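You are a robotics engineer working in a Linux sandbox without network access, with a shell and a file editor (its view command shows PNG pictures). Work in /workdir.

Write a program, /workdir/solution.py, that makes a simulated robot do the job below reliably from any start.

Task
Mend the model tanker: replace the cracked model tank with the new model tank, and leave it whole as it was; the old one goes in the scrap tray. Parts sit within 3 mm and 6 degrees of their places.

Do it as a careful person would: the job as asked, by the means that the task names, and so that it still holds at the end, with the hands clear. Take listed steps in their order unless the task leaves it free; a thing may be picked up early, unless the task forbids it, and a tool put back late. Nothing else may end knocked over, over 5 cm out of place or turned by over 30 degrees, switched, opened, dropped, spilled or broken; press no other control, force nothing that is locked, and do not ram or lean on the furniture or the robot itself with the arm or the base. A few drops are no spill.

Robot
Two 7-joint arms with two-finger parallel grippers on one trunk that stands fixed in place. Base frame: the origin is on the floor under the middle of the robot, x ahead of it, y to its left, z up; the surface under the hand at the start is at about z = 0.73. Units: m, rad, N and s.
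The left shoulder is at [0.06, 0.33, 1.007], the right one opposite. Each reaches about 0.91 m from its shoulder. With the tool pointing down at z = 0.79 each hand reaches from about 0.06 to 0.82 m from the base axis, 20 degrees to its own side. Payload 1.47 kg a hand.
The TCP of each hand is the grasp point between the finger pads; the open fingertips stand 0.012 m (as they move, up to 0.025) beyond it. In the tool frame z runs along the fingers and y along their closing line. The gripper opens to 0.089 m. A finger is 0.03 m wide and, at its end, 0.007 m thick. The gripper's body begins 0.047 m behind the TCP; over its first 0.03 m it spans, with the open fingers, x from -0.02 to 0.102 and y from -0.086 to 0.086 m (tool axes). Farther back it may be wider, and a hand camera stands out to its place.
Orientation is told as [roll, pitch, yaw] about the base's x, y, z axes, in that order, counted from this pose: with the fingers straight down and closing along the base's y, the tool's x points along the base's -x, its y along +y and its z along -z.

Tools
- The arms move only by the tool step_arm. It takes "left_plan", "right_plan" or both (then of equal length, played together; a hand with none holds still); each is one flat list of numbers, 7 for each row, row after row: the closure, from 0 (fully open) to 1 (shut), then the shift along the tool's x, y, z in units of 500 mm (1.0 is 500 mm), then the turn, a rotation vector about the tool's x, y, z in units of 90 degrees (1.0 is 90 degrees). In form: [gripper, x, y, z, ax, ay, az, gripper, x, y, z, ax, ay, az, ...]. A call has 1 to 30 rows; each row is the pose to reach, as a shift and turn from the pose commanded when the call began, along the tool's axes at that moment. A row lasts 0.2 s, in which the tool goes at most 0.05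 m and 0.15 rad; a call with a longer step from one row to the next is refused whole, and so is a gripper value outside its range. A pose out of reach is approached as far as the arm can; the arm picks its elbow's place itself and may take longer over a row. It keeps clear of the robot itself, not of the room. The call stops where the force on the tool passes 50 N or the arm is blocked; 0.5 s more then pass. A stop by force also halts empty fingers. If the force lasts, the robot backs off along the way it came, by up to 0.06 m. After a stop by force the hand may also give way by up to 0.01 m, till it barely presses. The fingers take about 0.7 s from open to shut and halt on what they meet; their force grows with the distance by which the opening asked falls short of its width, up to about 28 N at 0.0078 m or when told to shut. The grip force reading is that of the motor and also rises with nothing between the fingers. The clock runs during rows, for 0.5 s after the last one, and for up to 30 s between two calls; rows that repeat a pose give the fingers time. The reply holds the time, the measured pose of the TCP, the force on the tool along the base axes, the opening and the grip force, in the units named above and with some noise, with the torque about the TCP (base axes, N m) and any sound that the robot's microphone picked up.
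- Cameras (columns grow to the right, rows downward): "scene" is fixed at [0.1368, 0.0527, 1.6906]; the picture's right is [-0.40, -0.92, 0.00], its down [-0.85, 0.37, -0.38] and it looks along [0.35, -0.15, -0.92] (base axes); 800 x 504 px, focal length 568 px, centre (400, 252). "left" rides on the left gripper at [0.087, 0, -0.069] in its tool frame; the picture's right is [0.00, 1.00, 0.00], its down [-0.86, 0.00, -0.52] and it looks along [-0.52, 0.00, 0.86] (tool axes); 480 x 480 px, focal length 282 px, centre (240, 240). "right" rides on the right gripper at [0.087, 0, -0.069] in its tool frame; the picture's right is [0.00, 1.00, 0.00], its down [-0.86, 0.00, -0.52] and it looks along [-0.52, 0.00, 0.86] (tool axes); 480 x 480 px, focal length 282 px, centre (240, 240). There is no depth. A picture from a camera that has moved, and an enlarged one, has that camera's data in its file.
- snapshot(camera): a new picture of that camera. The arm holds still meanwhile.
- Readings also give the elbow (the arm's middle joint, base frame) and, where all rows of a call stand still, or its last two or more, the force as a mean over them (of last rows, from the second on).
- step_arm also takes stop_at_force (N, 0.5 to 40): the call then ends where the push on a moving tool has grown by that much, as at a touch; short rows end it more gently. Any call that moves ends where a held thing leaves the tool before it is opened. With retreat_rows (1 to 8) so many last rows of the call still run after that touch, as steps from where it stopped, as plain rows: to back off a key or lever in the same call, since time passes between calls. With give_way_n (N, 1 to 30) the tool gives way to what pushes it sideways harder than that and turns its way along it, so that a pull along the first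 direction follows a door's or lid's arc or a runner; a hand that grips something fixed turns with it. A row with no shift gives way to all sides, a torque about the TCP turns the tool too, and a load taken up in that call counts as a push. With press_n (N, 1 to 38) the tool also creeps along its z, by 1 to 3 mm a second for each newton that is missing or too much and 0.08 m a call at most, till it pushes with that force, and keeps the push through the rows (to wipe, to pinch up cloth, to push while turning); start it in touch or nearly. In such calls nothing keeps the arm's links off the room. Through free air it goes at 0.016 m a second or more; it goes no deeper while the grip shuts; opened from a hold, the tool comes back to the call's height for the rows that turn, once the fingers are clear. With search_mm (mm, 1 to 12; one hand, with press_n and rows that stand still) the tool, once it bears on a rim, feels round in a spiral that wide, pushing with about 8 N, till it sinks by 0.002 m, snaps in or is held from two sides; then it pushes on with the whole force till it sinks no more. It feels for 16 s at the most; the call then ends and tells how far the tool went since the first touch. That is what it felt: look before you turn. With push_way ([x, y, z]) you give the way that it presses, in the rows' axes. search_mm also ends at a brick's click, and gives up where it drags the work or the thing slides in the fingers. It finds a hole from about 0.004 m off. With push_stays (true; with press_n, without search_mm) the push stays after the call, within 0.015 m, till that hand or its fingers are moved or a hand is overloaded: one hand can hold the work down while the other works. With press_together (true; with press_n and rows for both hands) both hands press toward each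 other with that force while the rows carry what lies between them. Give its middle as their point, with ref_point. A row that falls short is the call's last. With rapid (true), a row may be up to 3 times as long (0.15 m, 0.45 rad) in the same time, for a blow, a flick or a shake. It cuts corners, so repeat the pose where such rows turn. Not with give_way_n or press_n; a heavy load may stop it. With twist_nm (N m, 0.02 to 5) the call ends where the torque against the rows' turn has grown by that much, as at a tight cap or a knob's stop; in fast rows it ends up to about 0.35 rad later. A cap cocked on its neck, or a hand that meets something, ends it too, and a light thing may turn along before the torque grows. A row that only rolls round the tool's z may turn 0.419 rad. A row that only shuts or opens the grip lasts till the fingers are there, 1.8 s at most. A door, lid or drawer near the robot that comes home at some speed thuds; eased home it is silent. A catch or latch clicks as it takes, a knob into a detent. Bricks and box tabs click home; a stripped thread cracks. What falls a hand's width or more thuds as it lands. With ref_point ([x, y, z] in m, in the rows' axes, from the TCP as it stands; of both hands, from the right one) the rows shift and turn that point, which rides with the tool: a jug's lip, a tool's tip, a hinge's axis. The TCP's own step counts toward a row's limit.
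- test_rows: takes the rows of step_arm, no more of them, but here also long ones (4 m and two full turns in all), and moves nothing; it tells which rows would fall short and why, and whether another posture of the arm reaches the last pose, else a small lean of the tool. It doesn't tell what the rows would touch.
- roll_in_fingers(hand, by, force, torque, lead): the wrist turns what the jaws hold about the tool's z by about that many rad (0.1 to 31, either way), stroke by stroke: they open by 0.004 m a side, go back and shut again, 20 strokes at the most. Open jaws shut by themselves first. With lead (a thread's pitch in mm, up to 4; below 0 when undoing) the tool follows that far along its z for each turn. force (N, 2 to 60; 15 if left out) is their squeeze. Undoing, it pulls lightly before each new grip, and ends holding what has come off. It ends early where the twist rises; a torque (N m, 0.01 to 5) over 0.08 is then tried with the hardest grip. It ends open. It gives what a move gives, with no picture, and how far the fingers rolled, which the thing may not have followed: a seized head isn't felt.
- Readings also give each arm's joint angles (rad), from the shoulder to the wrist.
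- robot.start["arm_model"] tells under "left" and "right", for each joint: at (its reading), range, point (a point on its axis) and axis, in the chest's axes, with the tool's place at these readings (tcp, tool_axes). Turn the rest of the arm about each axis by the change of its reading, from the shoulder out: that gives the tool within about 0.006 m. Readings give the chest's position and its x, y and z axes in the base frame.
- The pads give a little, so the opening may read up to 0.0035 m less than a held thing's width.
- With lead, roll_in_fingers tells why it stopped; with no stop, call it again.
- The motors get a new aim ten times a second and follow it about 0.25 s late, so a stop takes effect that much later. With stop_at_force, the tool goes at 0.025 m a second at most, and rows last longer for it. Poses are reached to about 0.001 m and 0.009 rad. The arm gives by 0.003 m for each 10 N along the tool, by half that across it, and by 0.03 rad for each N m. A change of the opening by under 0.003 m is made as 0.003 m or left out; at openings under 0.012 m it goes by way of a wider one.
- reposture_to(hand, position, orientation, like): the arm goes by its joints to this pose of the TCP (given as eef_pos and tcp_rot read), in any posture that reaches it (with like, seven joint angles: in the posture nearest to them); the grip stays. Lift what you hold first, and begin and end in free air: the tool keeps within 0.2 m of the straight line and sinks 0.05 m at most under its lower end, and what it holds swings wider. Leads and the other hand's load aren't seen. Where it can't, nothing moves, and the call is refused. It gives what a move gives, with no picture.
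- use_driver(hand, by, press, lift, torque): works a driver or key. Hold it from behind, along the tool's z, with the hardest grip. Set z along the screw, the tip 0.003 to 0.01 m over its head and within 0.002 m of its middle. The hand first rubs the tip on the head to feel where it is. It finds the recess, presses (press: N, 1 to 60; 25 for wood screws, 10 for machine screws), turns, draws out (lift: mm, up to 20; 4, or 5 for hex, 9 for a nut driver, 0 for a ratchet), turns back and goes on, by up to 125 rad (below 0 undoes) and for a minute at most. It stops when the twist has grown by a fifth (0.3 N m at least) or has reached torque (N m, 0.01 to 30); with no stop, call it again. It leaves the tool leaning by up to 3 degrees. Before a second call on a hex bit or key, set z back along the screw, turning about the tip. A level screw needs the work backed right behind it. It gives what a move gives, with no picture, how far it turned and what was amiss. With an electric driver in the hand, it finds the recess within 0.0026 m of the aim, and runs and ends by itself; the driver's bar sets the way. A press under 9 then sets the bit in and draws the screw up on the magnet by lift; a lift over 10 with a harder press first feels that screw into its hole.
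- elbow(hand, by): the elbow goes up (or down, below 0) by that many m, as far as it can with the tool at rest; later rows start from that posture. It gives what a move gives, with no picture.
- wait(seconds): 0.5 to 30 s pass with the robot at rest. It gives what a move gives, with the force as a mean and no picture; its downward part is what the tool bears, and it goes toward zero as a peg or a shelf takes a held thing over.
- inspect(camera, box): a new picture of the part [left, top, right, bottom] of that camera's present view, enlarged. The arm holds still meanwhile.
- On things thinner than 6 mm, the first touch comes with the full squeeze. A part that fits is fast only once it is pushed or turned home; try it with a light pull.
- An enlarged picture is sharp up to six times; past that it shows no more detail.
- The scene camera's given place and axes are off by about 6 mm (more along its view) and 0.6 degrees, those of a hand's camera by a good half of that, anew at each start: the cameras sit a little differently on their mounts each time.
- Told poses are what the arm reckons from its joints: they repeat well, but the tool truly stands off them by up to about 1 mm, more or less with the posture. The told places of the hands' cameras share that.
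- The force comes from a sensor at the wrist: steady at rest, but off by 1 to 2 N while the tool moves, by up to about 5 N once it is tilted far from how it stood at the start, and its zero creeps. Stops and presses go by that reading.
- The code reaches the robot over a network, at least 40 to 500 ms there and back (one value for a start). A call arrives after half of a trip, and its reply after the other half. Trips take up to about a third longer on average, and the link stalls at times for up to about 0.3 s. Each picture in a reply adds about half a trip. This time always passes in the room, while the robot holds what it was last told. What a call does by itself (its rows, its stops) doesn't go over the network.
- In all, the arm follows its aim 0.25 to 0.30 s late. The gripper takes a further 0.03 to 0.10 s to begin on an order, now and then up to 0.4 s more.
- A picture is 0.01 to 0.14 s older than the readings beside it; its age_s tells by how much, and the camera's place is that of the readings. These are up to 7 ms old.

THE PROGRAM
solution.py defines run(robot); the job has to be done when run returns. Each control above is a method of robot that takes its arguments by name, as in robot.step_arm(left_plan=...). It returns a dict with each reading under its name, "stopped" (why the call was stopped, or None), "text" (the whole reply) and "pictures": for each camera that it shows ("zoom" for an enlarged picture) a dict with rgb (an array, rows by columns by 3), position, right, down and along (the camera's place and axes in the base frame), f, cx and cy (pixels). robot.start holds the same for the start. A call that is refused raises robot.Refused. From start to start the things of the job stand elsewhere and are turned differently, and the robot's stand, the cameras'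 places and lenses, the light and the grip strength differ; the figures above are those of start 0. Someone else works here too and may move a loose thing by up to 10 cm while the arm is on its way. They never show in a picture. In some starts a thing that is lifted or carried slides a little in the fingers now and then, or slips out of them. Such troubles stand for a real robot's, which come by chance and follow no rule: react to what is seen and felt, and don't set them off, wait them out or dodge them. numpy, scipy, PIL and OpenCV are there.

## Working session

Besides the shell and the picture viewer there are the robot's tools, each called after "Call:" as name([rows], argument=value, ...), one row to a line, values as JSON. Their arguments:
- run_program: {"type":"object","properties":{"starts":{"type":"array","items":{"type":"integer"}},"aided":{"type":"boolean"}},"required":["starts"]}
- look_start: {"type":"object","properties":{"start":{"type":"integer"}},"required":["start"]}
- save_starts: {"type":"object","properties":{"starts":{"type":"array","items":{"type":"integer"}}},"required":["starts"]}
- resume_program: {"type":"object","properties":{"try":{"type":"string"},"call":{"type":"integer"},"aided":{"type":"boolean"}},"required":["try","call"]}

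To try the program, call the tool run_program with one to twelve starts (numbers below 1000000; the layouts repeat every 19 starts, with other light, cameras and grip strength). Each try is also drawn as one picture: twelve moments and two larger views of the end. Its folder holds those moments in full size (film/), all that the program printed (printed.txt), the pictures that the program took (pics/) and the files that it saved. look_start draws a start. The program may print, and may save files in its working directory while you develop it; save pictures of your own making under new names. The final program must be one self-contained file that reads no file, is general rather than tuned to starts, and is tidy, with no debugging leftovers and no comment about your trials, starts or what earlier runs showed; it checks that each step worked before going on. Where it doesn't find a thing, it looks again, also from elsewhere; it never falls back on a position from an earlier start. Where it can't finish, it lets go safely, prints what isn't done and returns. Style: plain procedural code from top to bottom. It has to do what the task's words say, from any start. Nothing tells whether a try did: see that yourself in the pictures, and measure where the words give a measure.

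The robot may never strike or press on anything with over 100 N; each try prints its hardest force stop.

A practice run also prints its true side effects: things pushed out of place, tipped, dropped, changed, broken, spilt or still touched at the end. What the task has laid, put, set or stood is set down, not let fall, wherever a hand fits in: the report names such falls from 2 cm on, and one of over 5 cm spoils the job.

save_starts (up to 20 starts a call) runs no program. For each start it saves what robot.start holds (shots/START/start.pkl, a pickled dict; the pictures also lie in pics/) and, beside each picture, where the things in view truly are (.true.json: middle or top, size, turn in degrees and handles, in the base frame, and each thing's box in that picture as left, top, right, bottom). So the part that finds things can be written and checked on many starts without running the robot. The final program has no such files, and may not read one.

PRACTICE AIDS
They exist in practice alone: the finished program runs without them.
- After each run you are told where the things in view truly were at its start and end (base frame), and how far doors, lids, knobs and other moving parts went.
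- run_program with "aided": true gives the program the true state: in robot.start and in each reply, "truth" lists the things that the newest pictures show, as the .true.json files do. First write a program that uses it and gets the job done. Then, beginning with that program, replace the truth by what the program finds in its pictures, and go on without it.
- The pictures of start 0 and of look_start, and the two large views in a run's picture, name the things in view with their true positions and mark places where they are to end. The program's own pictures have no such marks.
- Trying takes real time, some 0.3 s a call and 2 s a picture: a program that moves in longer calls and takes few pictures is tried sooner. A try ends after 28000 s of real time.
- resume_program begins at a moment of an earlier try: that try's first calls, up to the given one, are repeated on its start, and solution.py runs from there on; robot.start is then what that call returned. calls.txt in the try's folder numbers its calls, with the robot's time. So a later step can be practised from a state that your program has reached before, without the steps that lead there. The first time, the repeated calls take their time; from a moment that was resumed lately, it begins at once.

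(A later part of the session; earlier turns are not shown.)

```bash
cd /workdir; cat src/g_hands.py src/h_run.py; cat src/z_dev.py; cat dev/o_tank.py dev/build.py dev/sum.sh
```

```text
# ---------------------------------------------------------------------------
# Moving about and looking
# ---------------------------------------------------------------------------

def travel(job, arm, target):
    """Goes to the target, rising first as far as is needed to pass over everything."""
    heights = cv2.dilate(relief(job), np.ones((5, 5), np.uint8))
    points = gripper_points(max(arm.opening, arm.asked))
    if arm.holds:
        points = np.vstack([points, apply(arm.holds.pose, arm.holds.bulk)])
    way = [arm.aim] + poses_between(arm, arm.aim, target, 8)
    lacks = [(12 - clearance(pose, points, heights), pose[2, 3]) for pose in way]
    level = max([height + lack for lack, height in lacks if lack > 0], default=0)
    corners = [drawn_in(arm, raised(pose, level - pose[2, 3])) for pose in (arm.aim, target) if pose[2, 3] < level]
    move(job.robot, arm, *corners, target, pace=30 if arm.holds else 40)


def rest(job, arm):
    if not arm.resting:
        if arm.aim[2, 3] < job.level + 195:
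            travel(job, arm, drawn_in(arm, raised(arm.aim, job.level + 200 - arm.aim[2, 3])))
        go_by_joints(job.robot, arm, REST[arm.name])
        arm.resting = True


def take_turn(job, arm):
    """Clears the way for an empty hand, and straightens its arm if that has become twisted."""
    rest(job, other_arm(job, arm))
    if abs(arm.twist) > 0.5:
        rest(job, arm)


def go_to_look(job, arm, pose):
    travel(job, arm, drawn_in(arm, pose))
    if arm.asked < FULLY_OPEN:
        set_opening(job.robot, arm, FULLY_OPEN)


def look_around(job, place):
    """Four views of a place from four sides, from over the board and not so near that the elbow swings out."""
    board = GROUND[job.board & (GROUND[..., 0] > 420)]
    middle = np.r_[board[norm(board - place, axis=1).argmin()], job.level + 180]
    arm = max(job.arms, key=lambda arm: arm.side * middle[1])
    take_turn(job, arm)
    views = []
    for turn in (-2.35, -0.8, 0.8, 2.35):
        go_to_look(job, arm, hand_pose(middle, bearing(arm, hand_pose(middle, 0)) + turn))
        views.append(look(job, arm))
    return views


def hunt(job, part, wide_views):
    """Looks for a part that may lie any way up: where it was last known to be, then where it seems to be."""
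    place = where(part)[:2, 3]
    for _ in range(3):
        views = look_around(job, place) + wide_views
        guesses = tumbled_guesses(job, part, views)
        found = locate(job, part, views, guesses)
        last, place = place, (where(part) if found else guesses[0][0])[:2, 3]
        if norm(place - last) < 60:
            break
    return found


def survey(job):
    """Looks over the whole board with both cameras, each time from another place, and finds all loose things."""
    ahead, height = ((560, 1080), (530, 1040), (600, 1010))[job.surveys % 3]
    middle = 0 if job.board is None else GROUND[job.board][:, 1].mean()
    job.surveys += 1
    for arm in sorted(job.arms, key=lambda arm: arm.resting):
        rest(job, arm)
        go_to_look(job, arm, hand_pose((ahead, middle + 230 * arm.side, height), -arm.side * QUARTER, 0.54))
        if arm.mount is None:
            calibrate(job.robot, arm)
    views = [look(job, arm) for arm in job.arms]
    map_board(job, views)
    for thing in job.things:
        lost = thing in job.parts and thing.pose is not None and not thing.found
        if not lost and (thing.on in (None, job.tray) or thing is job.ladder and job.chassis.found):
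            thing.found = locate(job, thing, views, upright_guesses(job, thing, views, anywhere=True))
    for part in job.parts:
        if not part.found and part.pose is not None and job.chassis.found:
            part.found, part.fallen = hunt(job, part, views), True
    map_board(job, views)
    dump_map(job)  #DEV
    missing = [thing.name for thing in job.things if not thing.found]
    if missing:
        raise RuntimeError('not found: ' + ', '.join(missing))
    cracked = job.tanks[0]
    if is_in_tray(job, cracked) or is_in_tray(job, cracked, 65) and (job.surveys > 5 or not plan(job, cracked, True)):
        put_on(cracked, job.tray, where(cracked))
        cracked.placed = True


def find(job, arm, thing):
    """Measures a thing, and what it is on, from where the hand is, or else from higher up."""
    for attempt in range(2):
        if attempt:
            move(job.robot, arm, drawn_in(arm, raised(arm.aim, 20)), drawn_in(arm, raised(arm.aim, 70)))
        views = [look(job, arm)]
        if all(locate(job, each, views, upright_guesses(job, each, views)) for each in (thing.on, thing) if each):
            return
    thing.found = thing not in job.parts
    raise RuntimeError(f'the {thing.name} is not where it was')


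# ---------------------------------------------------------------------------
# Pressing with the fingertips
# ---------------------------------------------------------------------------

def touch(job, arm, tool):
    """Lowers the shut fingertips until they touch, at about this pose.
    Gives the pose there and the force that is read in free air."""
    arm.asked = 0
    move(job.robot, arm, raised(tool, 30), pace=8)
    move(job.robot, arm, raised(tool, 10), pace=8)
    zero = arm.force
    touched = move(job.robot, arm, raised(tool, -7), pace=1.5, stop_at_force=3)
    log('touch', touched, 'dz %.1f' % (arm.pose[2, 3] - tool[2, 3]), force(arm))  #DEV
    if not touched:
        raise RuntimeError('the fingertips found nothing to press on')
    return arm.pose, zero


def bear_down(job, arm, contact, zero, push):
    """Presses with this force, or until a catch snaps. The fingertips neither slide nor drag anything along.

    The arm gives so much that rows cannot ask for its full force; the last of it is asked for as a force.
    """
    sounds, tip = len(job.heard), np.array([0, 0, tip_depth(0)])
    for _ in range(30):
        load, depth = arm.force - zero, contact[2, 3] - arm.aim[2, 3]
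        if load[2] > push or 'snap' in job.heard[sounds:]:
            return
        if depth > 29:
            play(job.robot, arm, [arm.aim] * 5, press_n=push, push_way=(-arm.aim[2, :3]).tolist())
            arm.aim = raised(arm.aim, depth - min(depth * push / max(load[2], 1), 45))
            return
        drift = apply(arm.pose, tip) - apply(contact, tip)
        step = np.r_[np.clip(0.3 * load[:2] - drift[:2], -1.5, 1.5), -np.clip(0.6 * (push - load[2]), 1, 3)]
        play(job.robot, arm, [frame(step) @ arm.aim] * 2)


def lift_off(job, arm, contact):
    move(job.robot, arm, contact, raised(contact, 12), pace=3)
    move(job.robot, arm, raised(arm.aim, 25), pace=8)
    arm.aim = arm.pose


def press_home(job, arm, strap):
    """Presses on a strap, ever harder, until it snaps in."""
    contact, zero = touch(job, arm, fingertips_on(apply(where(strap), np.array([0, 0, 52.9])), arm.aim))
    bear_down(job, arm, contact, zero, 38)
    log('   press', deg(change(contact, arm.pose)), force(arm))  #DEV
    lift_off(job, arm, contact)
    set_opening(job.robot, arm, FULLY_OPEN)


def push_out(job, part):
    """Pushes a fallen part that is too hemmed in to be taken a little way into the open."""
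    arm, start, end = plan_push(job, part)
    log('==== push', part.name, arm.name, short(start), (end - start)[:3, 3])  #DEV
    take_turn(job, arm)
    arm.asked = 0
    travel(job, arm, raised(start, HOVER))
    if not move(job.robot, arm, start, pace=4, stop_at_force=3):
        move(job.robot, arm, end, pace=3, stop_at_force=7)
        part.pose = frame((arm.pose - start)[:3, 3] * 0.8) @ part.pose
    log('dragged', arm.pose[:3, 3] - start[:3, 3], force(arm))  #DEV
    move(job.robot, arm, raised(arm.aim, HOVER), pace=8)
    part.found = hunt(job, part, [])
    if not part.found:
        raise RuntimeError(f'the {part.name} is not to be seen after the push')


# ---------------------------------------------------------------------------
# Taking a part
# ---------------------------------------------------------------------------

def let_go(job, arm, carrier):
    """Opens the fingers and draws them up."""
    part, arm.holds = arm.holds, None
    put_on(part, carrier, where(part))
    set_opening(job.robot, arm, arm.grasp.opening)
    move(job.robot, arm, withdrawn(arm.aim, HOVER), pace=20)


def comes_free(job, arm, tool, zero, heights):
    """Draws the held strap up to these heights. If the chassis still hangs on it, it is let down again."""
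    if FORCE_HOLD and heights == [4.5]: return False  #DEV
    for height in heights:
        move(job.robot, arm, raised(tool, height), pace=1.5)
        log('   pull', height, force(arm), arm.heard[-1:])  #DEV
    if arm.force[2] > zero[2] - 2.5:
        return True
    move(job.robot, arm, tool, pace=1.5)
    return False


def unclip(job, arm, tool, zero):
    """Pulls the held strap out of its catch. If that lifts the chassis, the other hand holds it down."""
    if comes_free(job, arm, tool, zero, [4.5]) and comes_free(job, arm, tool, zero, [9]):
        return
    helper = other_arm(job, arm)
    cost, brace = hold_down_pose(job, helper, arm.holds, tool, relief(job))
    log('brace', cost, short(brace), np.round(apply(inv(where(job.chassis)), brace[:3, 3])))  #DEV
    if cost == np.inf:
        raise RuntimeError('no hand can hold the chassis down')
    helper.asked, aside = 0, frame((0, 60 * helper.side, 50)) @ brace
    travel(job, helper, aside)
    contact, unloaded = touch(job, helper, brace)
    for push, height in ((20, 14), (35, 25)):
        bear_down(job, helper, contact, unloaded, push)
        free = comes_free(job, arm, tool, zero, [6, 10, height])
        if free:
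            break
    lift_off(job, helper, contact)
    move(job.robot, helper, aside)
    rest(job, helper)
    if not free:
        raise RuntimeError(f'the {arm.holds.name} does not come out of its catch')


def reach_for(job, part, go_home):
    """Brings a hand above a part, wherever it has got to, in the grasp that suits its next move."""
    for _ in range(5):
        choice = plan(job, part, go_home)
        if choice is None:
            push_out(job, part)
            continue
        arm, grasp = choice[:2]
        take_turn(job, arm)
        believed = where(part)
        arm.grasp, arm.asked = grasp, grasp.opening
        travel(job, arm, withdrawn(believed @ grasp.tool, HOVER))
        start = arm.aim
        find(job, arm, part)
        if agree(believed, where(part), 5, 0.08) and agree(start, arm.aim, 10, 0.1):
            return arm
    raise RuntimeError(f'the {part.name} does not keep its place')


def pick_up(job, part, go_home):
    """Takes a part and lifts it clear. Until that has worked, the tool's pose counts as a failure."""
    robot, arm = job.robot, reach_for(job, part, go_home)
    tool = where(part) @ arm.grasp.tool
    job.failures.append(tool)
    move(robot, arm, withdrawn(tool, HOVER - 15))
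    if move(robot, arm, tool, pace=5, stop_at_force=4) and arm.pose[2, 3] > tool[2, 3] + 3:
        raise RuntimeError(f'the fingers met something above the {part.name}')
    zero = arm.force
    set_opening(robot, arm, 0)
    if abs(arm.opening - arm.grasp.width) > 3:
        set_opening(robot, arm, arm.grasp.opening)
        raise RuntimeError(f'the fingers did not close on the {part.name}')
    clipped = part in job.straps and is_home(part, 8, 0.2)
    put_on(part, arm, where(part))
    part.pose = frame((0, -(part.pose @ arm.grasp.pinch)[1, 3], 0)) @ part.pose
    arm.holds, part.placed, part.fallen = part, False, False
    try:
        if clipped:
            unclip(job, arm, tool, zero)
    except RuntimeError:
        if arm.holds:
            let_go(job, arm, job.chassis)
        raise
    move(robot, arm, raised(tool, 9), pace=1.5)
    move(robot, arm, raised(tool, HOVER), pace=12)
    look(job, arm)
    job.failures.pop()


# ---------------------------------------------------------------------------
# Putting a part down
# ---------------------------------------------------------------------------

RIM = 6.0
SIDE_STEPS = [(0, 0), (0, 0.6), (0, -0.6), (1, 1.1), (-1, -1.1), (-1.5, 0.3), (1.5, -0.3), (0, 1.7), (0, -1.7)]


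def stand(job, arm, goal):
    """Lowers the held part until it stands at the goal."""
    tool = goal @ inv(arm.holds.pose)
    touched = move(job.robot, arm, raised(tool, HOVER - 10), raised(tool, 5), pace=5, stop_at_force=3)
    touched = touched or move(job.robot, arm, raised(tool, -12), pace=1.2, stop_at_force=2.5)
    log('stand', touched, 'dz %.1f' % (arm.pose[2, 3] - tool[2, 3]))  #DEV
    if not touched or arm.pose[2, 3] > tool[2, 3] + (9 if arm.holds is job.ladder else 4):
        raise RuntimeError(f'the {arm.holds.name} found no firm place to stand')


def enter(job, arm, seat, side_step):
    """Leads the held part into its seat on the chassis. Tells whether it went in.

    Its foot goes in aslant, a corner first and well inside the rim; that corner then
    moves up against the rim, which lines the two up, and the part comes upright.
    """
    robot, part, chassis = job.robot, arm.holds, job.chassis

    def tool(signs, out, height, roll, pitch):
        corner = np.r_[np.multiply(part.peg, signs), 0]
        shift = corner + np.sign(corner) * out + (*side_step, height)
        turn = (-signs[1] * part.slant[0] * roll, signs[0] * part.slant[1] * pitch, 0)
        return where(chassis) @ seat @ frame(shift, turn) @ frame(-corner) @ inv(part.pose)

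    def height(signs):
        return apply(inv(where(chassis) @ seat) @ where(part), np.r_[np.multiply(part.peg, signs), 0])[2]

    corners = list(itertools.product((-1, 1), repeat=2))
    slanted = np.array([tool(signs, 0, RIM, 1, 1) for signs in corners])
    signs = corners[efforts(arm, slanted, gripper_points(part.bulk[:, 1].max() * 2), relief(job)).argmin()]
    move(robot, arm, tool(signs, -2, RIM + 4, 1, 1), pace=4)
    believed, views = where(chassis), [look(job, arm)]
    locate(job, chassis, views, upright_guesses(job, chassis, views))
    if not agree(believed, where(chassis), 4, 0.05):
        raise RuntimeError('the chassis has moved')
    move(robot, arm, tool(signs, -2, RIM + 2, 1, 1), pace=2)
    move(robot, arm, tool(signs, -2, RIM - 2.3, 1, 1), pace=1, stop_at_force=2.5)
    depth = height(signs)
    log('enter', signs, side_step, 'depth %.1f' % depth, 'at', deg(change(tool(signs, -2, RIM - 2.3, 1, 1) @ part.pose, where(part))), force(arm))  #DEV
    move(robot, arm, tool(signs, 1.5, depth, 1, 1), pace=1)
    log('   side', force(arm))  #DEV
    move(robot, arm, tool(signs, 1.5, depth - 0.3, 0, 1), tool(signs, 1.2, depth - 0.6, 0, 0), pace=2)
    log('   upright', force(arm))  #DEV
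    touched = move(robot, arm, tool(signs, 0.8, -9, 0, 0), pace=1, stop_at_force=4)
    log('   down %.1f' % height((0, 0)), force(arm))  #DEV
    if not touched:
        raise RuntimeError(f'the {part.name} found nothing to sit on')
    return height((0, 0)) < 2.8


def fit_in(job, arm, goal):
    """Puts the held part into its seat on the chassis, feeling for it from side to side."""
    seat = inv(where(job.chassis)) @ goal
    above = raised(goal, RIM + 5) @ inv(arm.holds.pose)
    move(job.robot, arm, raised(above, arm.aim[2, 3] - above[2, 3] - 4))
    if move(job.robot, arm, above, pace=5, stop_at_force=6):
        raise RuntimeError(f'the {arm.holds.name} met something above its seat')
    for side_step in SIDE_STEPS:
        if enter(job, arm, seat, side_step):
            return
        move(job.robot, arm, raised(arm.aim, 6), pace=2)
    raise RuntimeError(f'the {arm.holds.name} does not go into its seat')


def carry(job, arm, go_home):
    """Carries the held part to above its goal, wherever that has got to. Gives the goal and what it lies on."""
    part = arm.holds
    for _ in range(5):
        choice = plan(job, part, go_home)
        if choice is None:
            raise RuntimeError(f'there is no place for the {part.name}')
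        goal, carrier = choice[2:]
        DEV.carrying = part  #DEV
        travel(job, arm, raised(goal, HOVER) @ inv(part.pose))
        DEV.carrying = None  #DEV
        if carrier is None:
            look(job, arm)
            return goal, carrier
        believed = where(carrier)
        find(job, arm, carrier)
        goal = where(carrier) @ inv(believed) @ goal
        if agree(raised(goal, HOVER), where(part), 10, 0.1):
            return goal, carrier
    raise RuntimeError(f'the {carrier.name} does not keep its place')


def set_down(job, arm, go_home):
    """Puts the held part at its goal and looks whether it is where it should be."""
    part = arm.holds
    goal, carrier = carry(job, arm, go_home)
    job.failures.append(goal @ arm.grasp.tool)
    job.heard.clear()
    if carrier is job.chassis:
        fit_in(job, arm, goal)
    else:
        stand(job, arm, goal)
    let_go(job, arm, carrier)
    clips = carrier is job.chassis and part in job.straps
    if clips and job.heard[-1:] != ['snap']:
        press_home(job, arm, part)
    find(job, arm, part)
    log('placed' if carrier else 'parked', part.name, carrier and deg(min((change(h, where(part)) for h in homes(part)), key=norm)))  #DEV
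    if clips and job.heard[-1:] != ['snap']:
        raise RuntimeError(f'the {part.name} has not snapped in')
    if carrier and not (is_home(part, 2.5, 0.06) if carrier is job.chassis else is_in_tray(job, part)):
        raise RuntimeError(f'the {part.name} does not sit in its place')
    part.placed = carrier is not None
    job.failures.pop()


# ---------------------------------------------------------------------------
# The job
# ---------------------------------------------------------------------------

def next_move(job):
    """The part to move next and whether it is to go home or aside; None when all are in place.

    The parts go home in their order, and before each, whatever is above it on the chassis comes off.
    A part that has fallen, or doesn't stand upright yet, is seen to first.
    """
    due = next((part for part in job.parts if not part.placed), None)
    if due is None:
        return None
    above = [part for part in job.parts[job.parts.index(due) + 1:]
             if part.on is job.chassis and job.chassis in (due.on, due.home) and not (part in job.straps and due in job.straps)]
    astray = [part for part in job.parts if part.on is None and (part.fallen or part.pose[2, 2] < 0.995)]
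    part = (astray + above[::-1] + [due])[0]
    return part, part is due and not above


def clear_hands(job):
    """Draws the hands up from the work, and stands on the board what they hold."""
    for arm in job.arms:
        if arm.aim[2, 3] < job.level + 160:
            move(job.robot, arm, *(drawn_in(arm, withdrawn(arm.aim, by)) for by in (25, HOVER)), pace=5)
    for arm in job.arms:
        if arm.holds:
            rest(job, other_arm(job, arm))
            set_down(job, arm, go_home=False)


def give_up(job):
    """Lowers what is still held onto whatever is under it, and lets go."""
    for arm in job.arms:
        if arm.holds:
            move(job.robot, arm, raised(arm.aim, TABLE - arm.aim[2, 3]), pace=3, stop_at_force=3)
            let_go(job, arm, None)
        rest(job, arm)


def run(robot):
    job = new_job(robot)
    start_log(job)  #DEV
    for _ in range(12):
        try:
            clear_hands(job)
            survey(job)
            if next_move(job) is None:
                print('The tanker is mended.')
                log('END')  #DEV
                return
            for part, go_home in itertools.islice(iter(lambda: next_move(job), None), 16):
                log('====', part.name, go_home)  #DEV
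                pick_up(job, part, go_home)
                set_down(job, part.on, go_home)
        except (RuntimeError, robot.Refused) as trouble:
            print('Trouble:', trouble)
            log('TROUBLE', trouble)  #DEV
    try:
        give_up(job)
    except (RuntimeError, robot.Refused) as trouble:
        print('Trouble:', trouble)
    missing = [part.name for part in job.parts if not (part.placed and part.found)]
    print('Not in place: ' + ', '.join(missing) if missing else 'All parts were put in place, but the last look failed.')
    log('END GAVE UP')  #DEV


import pickle, copy  #DEV
FORCE_HOLD = False  #DEV
DROPS, DROP_P = 0, {}  #DEV
np.set_printoptions(precision=2, suppress=True, linewidth=220)  #DEV
DEV = Record(n=0, clock=0, verbose=True, job=None, file=None, calls=0, truth={}, reply=None, carrying=None, drops=0)  #DEV
def deg(v): return np.r_[v[:3], np.degrees(v[3:])]  #DEV
def short(p): return None if p is None else np.round(np.r_[p[:3, 3], np.degrees(np.arctan2(p[1, 0], p[0, 0])), np.degrees(np.arccos(np.clip(p[2, 2], -1, 1)))], 1)  #DEV
def force(arm): return 'F %s' % DEV.reply[arm.name + '_wrist_force']  #DEV
def log(*a): print('%6.1f' % DEV.clock, *a, file=DEV.file, flush=True)  #DEV
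class Spy:  #DEV
    def __init__(s, r): s.r = r; s.Refused = r.Refused; s.start = r.start  #DEV
    def __getattr__(s, n):  #DEV
        def call(**k):  #DEV
            part, DEV.carrying = DEV.carrying, None  #DEV
            if n == 'step_arm' and part and DEV.drops < DROPS and DEV.rng.random() < DROP_P.get(part.name.split()[-1], 0) and not getattr(part, 'dropped', 0) > DEV.rng.random():  #DEV
                (key, p), = k.items(); p = np.reshape(p, (-1, 7)); i = DEV.rng.integers(max(1, len(p) - 1)); p = p[:i + 3].copy(); p[i:, 0] = max(0, 1 - (part.on.grasp.width + 6) / 89)  #DEV
                s.r.step_arm(**{key: p.ravel().tolist()}); rep = s.r.step_arm(**{key: [1, 0, 0, 0, 0, 0, 0]}); DEV.calls += 2; DEV.drops += 1; part.dropped = .8  #DEV
                log('DROP', part.name); rep = dict(rep, stopped='the held thing left the tool')  #DEV
            else: rep = getattr(s.r, n)(**k); DEV.calls += 1  #DEV
            t = rep.get('truth')  #DEV
            if t: watch(t['things'] if isinstance(t, dict) else t)  #DEV
            if t: DEV.truth = t['things'] if isinstance(t, dict) else t  #DEV
            return rep  #DEV
        return call  #DEV
def watch(ts):  #DEV
    now = {}  #DEV
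    for t in ts:  #DEV
        if 'centre' in t and 'board' not in t['name']: now.setdefault(t['name'], []).append(np.r_[np.array(t['centre']) * 1000, t['yaw'], t['tilt']])  #DEV
    if getattr(DEV, 'now', None) is None or str(now) != DEV.now: DEV.now = str(now); print('%6.1f' % DEV.clock, 'c%d' % DEV.calls, *['%s %s' % (k[-13:], np.array(v).round().astype(int).tolist()) for k, v in sorted(now.items())], file=open('truth.txt', 'a'))  #DEV
def start_log(job): DEV.job = job; DEV.file = open('log.txt', 'w'); job.robot = Spy(job.robot); DEV.rng = np.random.default_rng(int(job.robot.start['pictures']['scene']['rgb'][:50].sum()))  #DEV
def versus(thing, pose):  #DEV
    key = {'chassis': 'chassis', 'scrap tray': 'scrap tray', 'cracked tank': 'cracked', 'new tank': 'new model', 'ladder': 'ladder'}.get(thing.name, 'strap')  #DEV
    c = [(np.array(t['centre']) * 1000, t['yaw'], t['tilt']) for t in DEV.truth if key in t['name'] and 'centre' in t]  #DEV
    if not c or pose is None: return ''  #DEV
    p = corners_of(thing.shape); m = apply(pose, (p.min(0) + p.max(0)) / 2); c = min(c, key=lambda c: norm(c[0] - m))  #DEV
    return 'ERR %s yaw %.1f tilt %s' % (np.round(m - c[0], 1), (short(pose)[3] - c[1] + 90) % 180 - 90, c[2])  #DEV
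def trace(arm, reply):  #DEV
    DEV.clock = reply['clock']; DEV.reply = reply  #DEV
    snd = [l for l in reply['text'].splitlines() if l.startswith('heard')]  #DEV
    log('      c%d' % DEV.calls, arm.name, np.round(arm.pose[:3, 3], 1), 'off', np.round(arm.pose[:3, 3] - arm.aim[:3, 3], 1), 'F', reply[arm.name + '_wrist_force'], 'open', round(arm.opening, 1), 'elb', reply[arm.name + '_elbow'][1], 'q3 %.2f' % arm.twist, snd or '', (reply['stopped'] or '').replace('the force on the tool changed by as much as was asked', 'touch').split('; the commanded')[0][:200])  #DEV
def keep(view):  #DEV
    v = copy.copy(view); v.rgb = view.rgb.astype('u1'); j = copy.copy(DEV.job)  #DEV
    if j: j.robot = None  #DEV
    pickle.dump((v, j), open('view%03d.pkl' % DEV.n, 'wb')); log('view', DEV.n, 'c%d' % DEV.calls); DEV.n += 1  #DEV
def dump_map(job): cv2.imwrite('map%d.png' % job.surveys, (job.free * 150 + job.board * 80).astype('u1')[::-1, ::-1])  #DEV
def log_plan(job, part, best, arm, g, goal, carrier): log('plan', part.name, '%.1f' % best, arm.name, 'tilt %.2f %.2f' % tuple(np.arccos(min(1, -(p @ g.tool)[2, 2])) for p in (where(part), goal)), 'w %.0f c %.0f' % (g.width, g.cost), 'cam', np.sign(g.tool[0, 0]), 'to', short(goal), carrier and carrier.name, 'stretch', [round(stretch(arm, raised(p @ g.tool, HOVER))) for p in (where(part), goal)])  #DEV
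DROPS, DROP_P = 2, dict(tank=1)
import glob, sys
src = ''.join(open(f).read() for f in sorted(glob.glob('/workdir/src/[a-z]_*.py')))
if 'final' in sys.argv:
    src = '\n'.join(l for l in src.split('\n') if not l.endswith('#DEV')).rstrip() + '\n'
for f in sys.argv[1:]:
    if f.endswith('.py'): src += '\n' + open(f).read()
open('/workdir/solution.py', 'w').write(src); compile(src, 's', 'exec'); print(src.count('\n'), 'lines')
#!/bin/bash
# summary of runs: dev/sum.sh 017
for d in /workdir/runs/$1*; do echo "== $(basename $d)"; python - $d <<'P'
import sys, re
out = []
for l in open(sys.argv[1] + '/log.txt'):
    w = l.split(); t = w[0]; r = ' '.join(w[1:])
    if r.startswith('===='): out.append('\n %s %s' % (t, r[5:]))
    elif r.startswith('plan') and '|' not in out[-1][-1:]: out.append(re.search(' (left|right) ', r).group(1)[0].upper() + re.search(r'tilt (\S+)', r).group(1)[1:3] + ('' if ' c 0 ' in r else re.search(r'w \d+ c \d+', r).group(0).replace(' ', '')))
    elif r.startswith('TROUBLE'): out.append('!! ' + r[8:160])
    elif r.startswith('pull'): out.append('p%s:%s' % (w[2], re.search(r'(\S+)\]', r).group(1)))
    elif r.startswith('brace'): out.append('BR')
    elif r.startswith('dragged'): out.append(r)
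    elif r.startswith('END'): out.append(r)
    elif r.startswith('press'): out.append('P' + re.search(r'F \[.* (\S+)\]', r).group(1))
    elif r.startswith('down'): out.append('d' + w[2])
    elif r.startswith('stand'): out.append('st' + w[-1])
    elif r.startswith('placed'): out.append('OK' + ''.join(' %.1f' % float(x) for x in re.search(r'\[(.*)\]', r).group(1).split()[:3]))
    elif r.startswith('parked'): out.append('pk')
    elif r.startswith('hold'):
        v = [float(x) for x in r.split('[')[2].strip(']').split()]
        if max(map(abs, v[:3])) > 2 or max(map(abs, v[3:])) > 2.5: out.append('HOLD%s' % [round(x, 1) for x in v])
    elif r.startswith('locate') and 'ERR' in r:
        v = [float(x) for x in re.search(r'ERR \[(.*?)\]', r).group(1).split()]; s = float(re.search(r' (-?\d\.\d\d) ', r).group(1))
        if s < .5: out.append('{%s s%.2f}' % (w[2], s))
    elif 'heard' in r and r.startswith('c'): out.append('<%s>' % re.search(r"heard: (.*?)'", r).group(1))
print(*out)
P
done
```

```bash
cd /workdir; export OMP_NUM_THREADS=1 OPENBLAS_NUM_THREADS=1; time python dev/t7.py 2>&1 | tail -50; python dev/build.py dev/o_tank.py
```

```text
0 lad:l0 rea:r0[28 x-84] fro:l0[27 x74] cra:r0 new:l0 fro:l0 rea:r0 lad:r0 0.2 2.3
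1 lad:r0 rea:r0[27 x-84] fro:l2[22 x38] cra:r0 new:l2 fro:r0 rea:r0 lad:r0 0.2 2.4
2 lad:l0 rea:r0[27 x-84] fro:l0[26 x80] cra:r0 new:l0 fro:l0 rea:l0 lad:l0 0.2 2.3
3 lad:r0 rea:r0[27 x-84] fro:l0[27 x74] cra:l0 new:l0 fro:l0 rea:r0 lad:r0 0.2 2.5
4 lad:r0 rea:r0[27 x-84] fro:l0[27 x80] cra:r0 new:r0 fro:l0 rea:l0 lad:r0 0.2 2.2
5 lad:l0 rea:r0[27 x-84] fro:l0[26 x80] cra:r0 new:r0 fro:l0 rea:l0 lad:l0 0.2 2.2
6 lad:r2 rea:r2[22 x-38] fro:r4[19 x-90] cra:r2 new:l6 fro:r2 rea:r0 lad:r2 0.2 2.6
7 lad:r0 rea:r0[27 x-84] fro:l2[22 x38] cra:r0 new:l4 fro:r2 rea:r0 lad:r0 0.2 2.5
8 lad:r0 rea:r0[27 x-84] fro:r4[18 x-90] cra:r0 new:r0 fro:r0 rea:r0 lad:r0 0.2 2.2
9 lad:r0 rea:r0[27 x-84] fro:l0[26 x80] cra:r0 new:l0 fro:l0 rea:r0 lad:r0 0.2 2.2
10 lad:l0 rea:r0[27 x-84] fro:l0[26 x80] cra:r0 new:l0 fro:l0 rea:r0 lad:r0 0.2 2.2
11 lad:l0 rea:r0[27 x-84] fro:l0[26 x80] cra:r0 new:l0 fro:l0 rea:l0 lad:l0 0.2 2.3
12 lad:r0 rea:r0[28 x-90] fro:r4[19 x-90] cra:r0 new:l2 new:r4 fro:r0 rea:r0 lad:r0 0.2 3.4
13 lad:l0 rea:r0[27 x-84] fro:l0[26 x80] cra:r0 new:l0 fro:l0 rea:r0 lad:r0 0.2 2.3
14 lad:r0 rea:r0[27 x-84] fro:l0[26 x80] cra:r0 new:l0 fro:l0 rea:r0 lad:r0 0.2 2.2
15 lad:l0 rea:r0[27 x-84] fro:l0[26 x80] cra:r0 new:l0 fro:l0 rea:l0 lad:l0 0.2 2.2
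16 lad:l0 rea:r0[27 x-84] fro:l0[26 x80] cra:r0 new:l0 fro:l0 rea:l0 lad:l0 0.2 2.2
17 lad:r0 rea:r0[27 x-84] fro:l2[22 x38] cra:r0 new:l2 fro:l2 rea:r0 lad:r0 0.2 2.6
18 lad:r0 rea:r0[27 x-84] fro:l0[26 x80] cra:r0 new:l0 fro:l0 rea:r0 lad:r0 0.2 2.3
[624, 624, 744, 744, 624]
1716 lines
real	0m49.549s
user	0m48.784s
sys	0m0.657s
```

Call:
run_program(starts=[38,35,41,44], aided=true)

```text
start 38: the program ran to its end; ended at 637 s after 323 calls; force stops 0; side effects: none; picture: runs/035_start38/film.png
truly, at the start (base frame, m): model tanker chassis middle [0.42, 0.02, 0.79], turned -87.0 degrees; new model tank middle [0.499, 0.227, 0.765], turned -35.0 degrees; tanker ladder middle [0.421, 0.002, 0.842], turned -87.0 degrees; model tank strap middle [0.419, 0.038, 0.814], turned -87.0 degrees; model tank strap middle [0.423, -0.034, 0.814], turned -87.0 degrees; cracked model tank middle [0.421, 0.002, 0.81], turned -87.0 degrees; scrap tin top [0.486, -0.278, 0.743], turned -91.0 degrees; scrap tray middle [0.486, -0.278, 0.751], turned -91.0 degrees; tanker project board middle [0.501, -0.019, 0.739], turned -91.0 degrees
truly, at the end (base frame, m): model tanker chassis middle [0.419, 0.021, 0.79], turned -86.0 degrees; new model tank middle [0.421, 0.003, 0.81], turned 94.0 degrees; tanker ladder middle [0.421, 0.004, 0.842], turned -86.0 degrees; model tank strap middle [0.418, 0.039, 0.814], turned -86.0 degrees; model tank strap middle [0.423, -0.033, 0.814], turned -86.0 degrees; cracked model tank middle [0.481, -0.28, 0.77], turned -91.0 degrees; scrap tray middle [0.486, -0.278, 0.751], turned -91.0 degrees; tanker project board middle [0.501, -0.019, 0.739], turned -91.0 degrees; tanker leaflet middle [0.85, -0.056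, 0.863], turned -91.0 degrees
Trouble: the cracked tank slipped out of the fingers
Trouble: the new tank slipped out of the fingers
The tanker is mended.

start 35: the program ran to its end; ended at 761 s after 368 calls; force stops 0; side effects: none; picture: runs/035_start35/film.png
truly, at the start (base frame, m): model tanker chassis middle [0.491, -0.029, 0.79], turned -72.0 degrees; new model tank middle [0.513, 0.266, 0.765], turned 133.0 degrees; tanker ladder middle [0.497, -0.046, 0.842], turned -72.0 degrees; model tank strap middle [0.486, -0.011, 0.814], turned -72.0 degrees; model tank strap middle [0.508, -0.08, 0.814], turned -72.0 degrees; cracked model tank middle [0.497, -0.046, 0.81], turned -72.0 degrees; scrap tin top [0.507, -0.307, 0.743], turned -89.0 degrees; scrap tray middle [0.507, -0.307, 0.751], turned -89.0 degrees; tanker project board middle [0.511, -0.047, 0.739], turned -89.0 degrees
truly, at the end (base frame, m): model tanker chassis middle [0.491, -0.027, 0.79], turned -73.0 degrees; new model tank middle [0.496, -0.044, 0.81], turned 108.0 degrees; tanker ladder middle [0.496, -0.044, 0.842], turned -72.0 degrees; model tank strap middle [0.485, -0.01, 0.814], turned -73.0 degrees; model tank strap middle [0.507, -0.079, 0.814], turned -72.0 degrees; cracked model tank middle [0.506, -0.307, 0.769], turned -89.0 degrees; scrap tin top [0.507, -0.307, 0.743], turned -89.0 degrees; scrap tray middle [0.507, -0.307, 0.751], turned -89.0 degrees; tanker leaflet middle [0.849, -0.139, 0.863], turned -93.0 degrees; tanker project board middle [0.511, -0.047, 0.739], turned -89.0 degrees
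Trouble: the cracked tank slipped out of the fingers
Trouble: the new tank slipped out of the fingers
The tanker is mended.

start 41: the program ran to its end; ended at 747 s after 277 calls; force stops 0; side effects: none; picture: runs/035_start41/film.png
truly, at the start (base frame, m): model tanker chassis middle [0.458, 0.048, 0.79], turned -100.0 degrees; new model tank middle [0.6, 0.156, 0.765], turned 47.0 degrees; tanker ladder middle [0.455, 0.031, 0.842], turned -100.0 degrees; model tank strap middle [0.461, 0.066, 0.814], turned -100.0 degrees; model tank strap middle [0.449, -0.005, 0.814], turned -100.0 degrees; cracked model tank middle [0.455, 0.031, 0.81], turned -100.0 degrees; scrap tin top [0.588, -0.032, 0.743], turned 97.0 degrees; scrap tray middle [0.588, -0.032, 0.751], turned 97.0 degrees; tanker project board middle [0.51, 0.068, 0.739], turned -97.0 degrees
truly, at the end (base frame, m): model tanker chassis middle [0.456, 0.049, 0.79], turned -100.0 degrees; new model tank middle [0.531, -0.002, 0.765], turned 81.0 degrees; tanker ladder middle [0.463, -0.171, 0.744], turned 170.0 degrees; model tank strap middle [0.489, 0.261, 0.769], turned -100.0 degrees; model tank strap middle [0.599, -0.249, 0.769], turned -45.0 degrees; cracked model tank middle [0.605, -0.123, 0.769], turned 120.0 degrees; scrap tin top [0.609, -0.128, 0.743], turned 121.0 degrees; scrap tray middle [0.609, -0.128, 0.751], turned 121.0 degrees
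Trouble: the cracked tank slipped out of the fingers
Trouble: the new tank slipped out of the fingers
Trouble: the new tank does not keep its place
Trouble: not found: scrap tray
Trouble: not found: scrap tray
Trouble: not found: scrap tray
Trouble: not found: scrap tray
Trouble: not found: scrap tray
Trouble: not found: scrap tray
Trouble: not found: scrap tray
Trouble: not found: scrap tray
Trouble: not found: scrap tray
Not in place: cracked tank, new tank, front strap, rear strap, ladder

start 44: the program ran to its end; ended at 2737 s after 1224 calls; force stops 0; side effects: tank old was dropped, not set down; picture: runs/035_start44/film.png
truly, at the start (base frame, m): model tanker chassis middle [0.694, 0.0, 0.79], turned -108.0 degrees; new model tank middle [0.722, 0.217, 0.766], turned -19.0 degrees; tanker ladder middle [0.688, -0.017, 0.842], turned -108.0 degrees; model tank strap middle [0.7, 0.017, 0.814], turned -108.0 degrees; model tank strap middle [0.677, -0.051, 0.814], turned -108.0 degrees; cracked model tank middle [0.688, -0.017, 0.81], turned -108.0 degrees; scrap tin top [0.638, -0.252, 0.743], turned -89.0 degrees; scrap tray middle [0.638, -0.252, 0.751], turned -89.0 degrees; tanker project board middle [0.644, 0.008, 0.739], turned -89.0 degrees
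truly, at the end (base frame, m): model tanker chassis middle [0.691, 0.0, 0.79], turned -109.0 degrees; new model tank middle [0.671, -0.017, 0.817], turned -108.0 degrees; tanker ladder middle [0.583, 0.071, 0.744], turned -108.0 degrees; model tank strap middle [0.584, 0.213, 0.769], turned -109.0 degrees; model tank strap middle [0.56, -0.072, 0.769], turned 162.0 degrees; cracked model tank middle [0.622, -0.227, 0.775], turned -79.0 degrees; scrap tin top [0.638, -0.252, 0.743], turned -89.0 degrees; scrap tray middle [0.638, -0.252, 0.751], turned -89.0 degrees
Trouble: the cracked tank slipped out of the fingers
Trouble: the new tank slipped out of the fingers
Trouble: the right hand fell short of its aim
Trouble: the front strap met something above its seat
Trouble: the front strap met something above its seat
Trouble: the front strap met something above its seat
Trouble: the front strap met something above its seat
Trouble: the front strap found no firm place to stand
Trouble: the front strap found no firm place to stand
Not in place: front strap, rear strap, ladder
```

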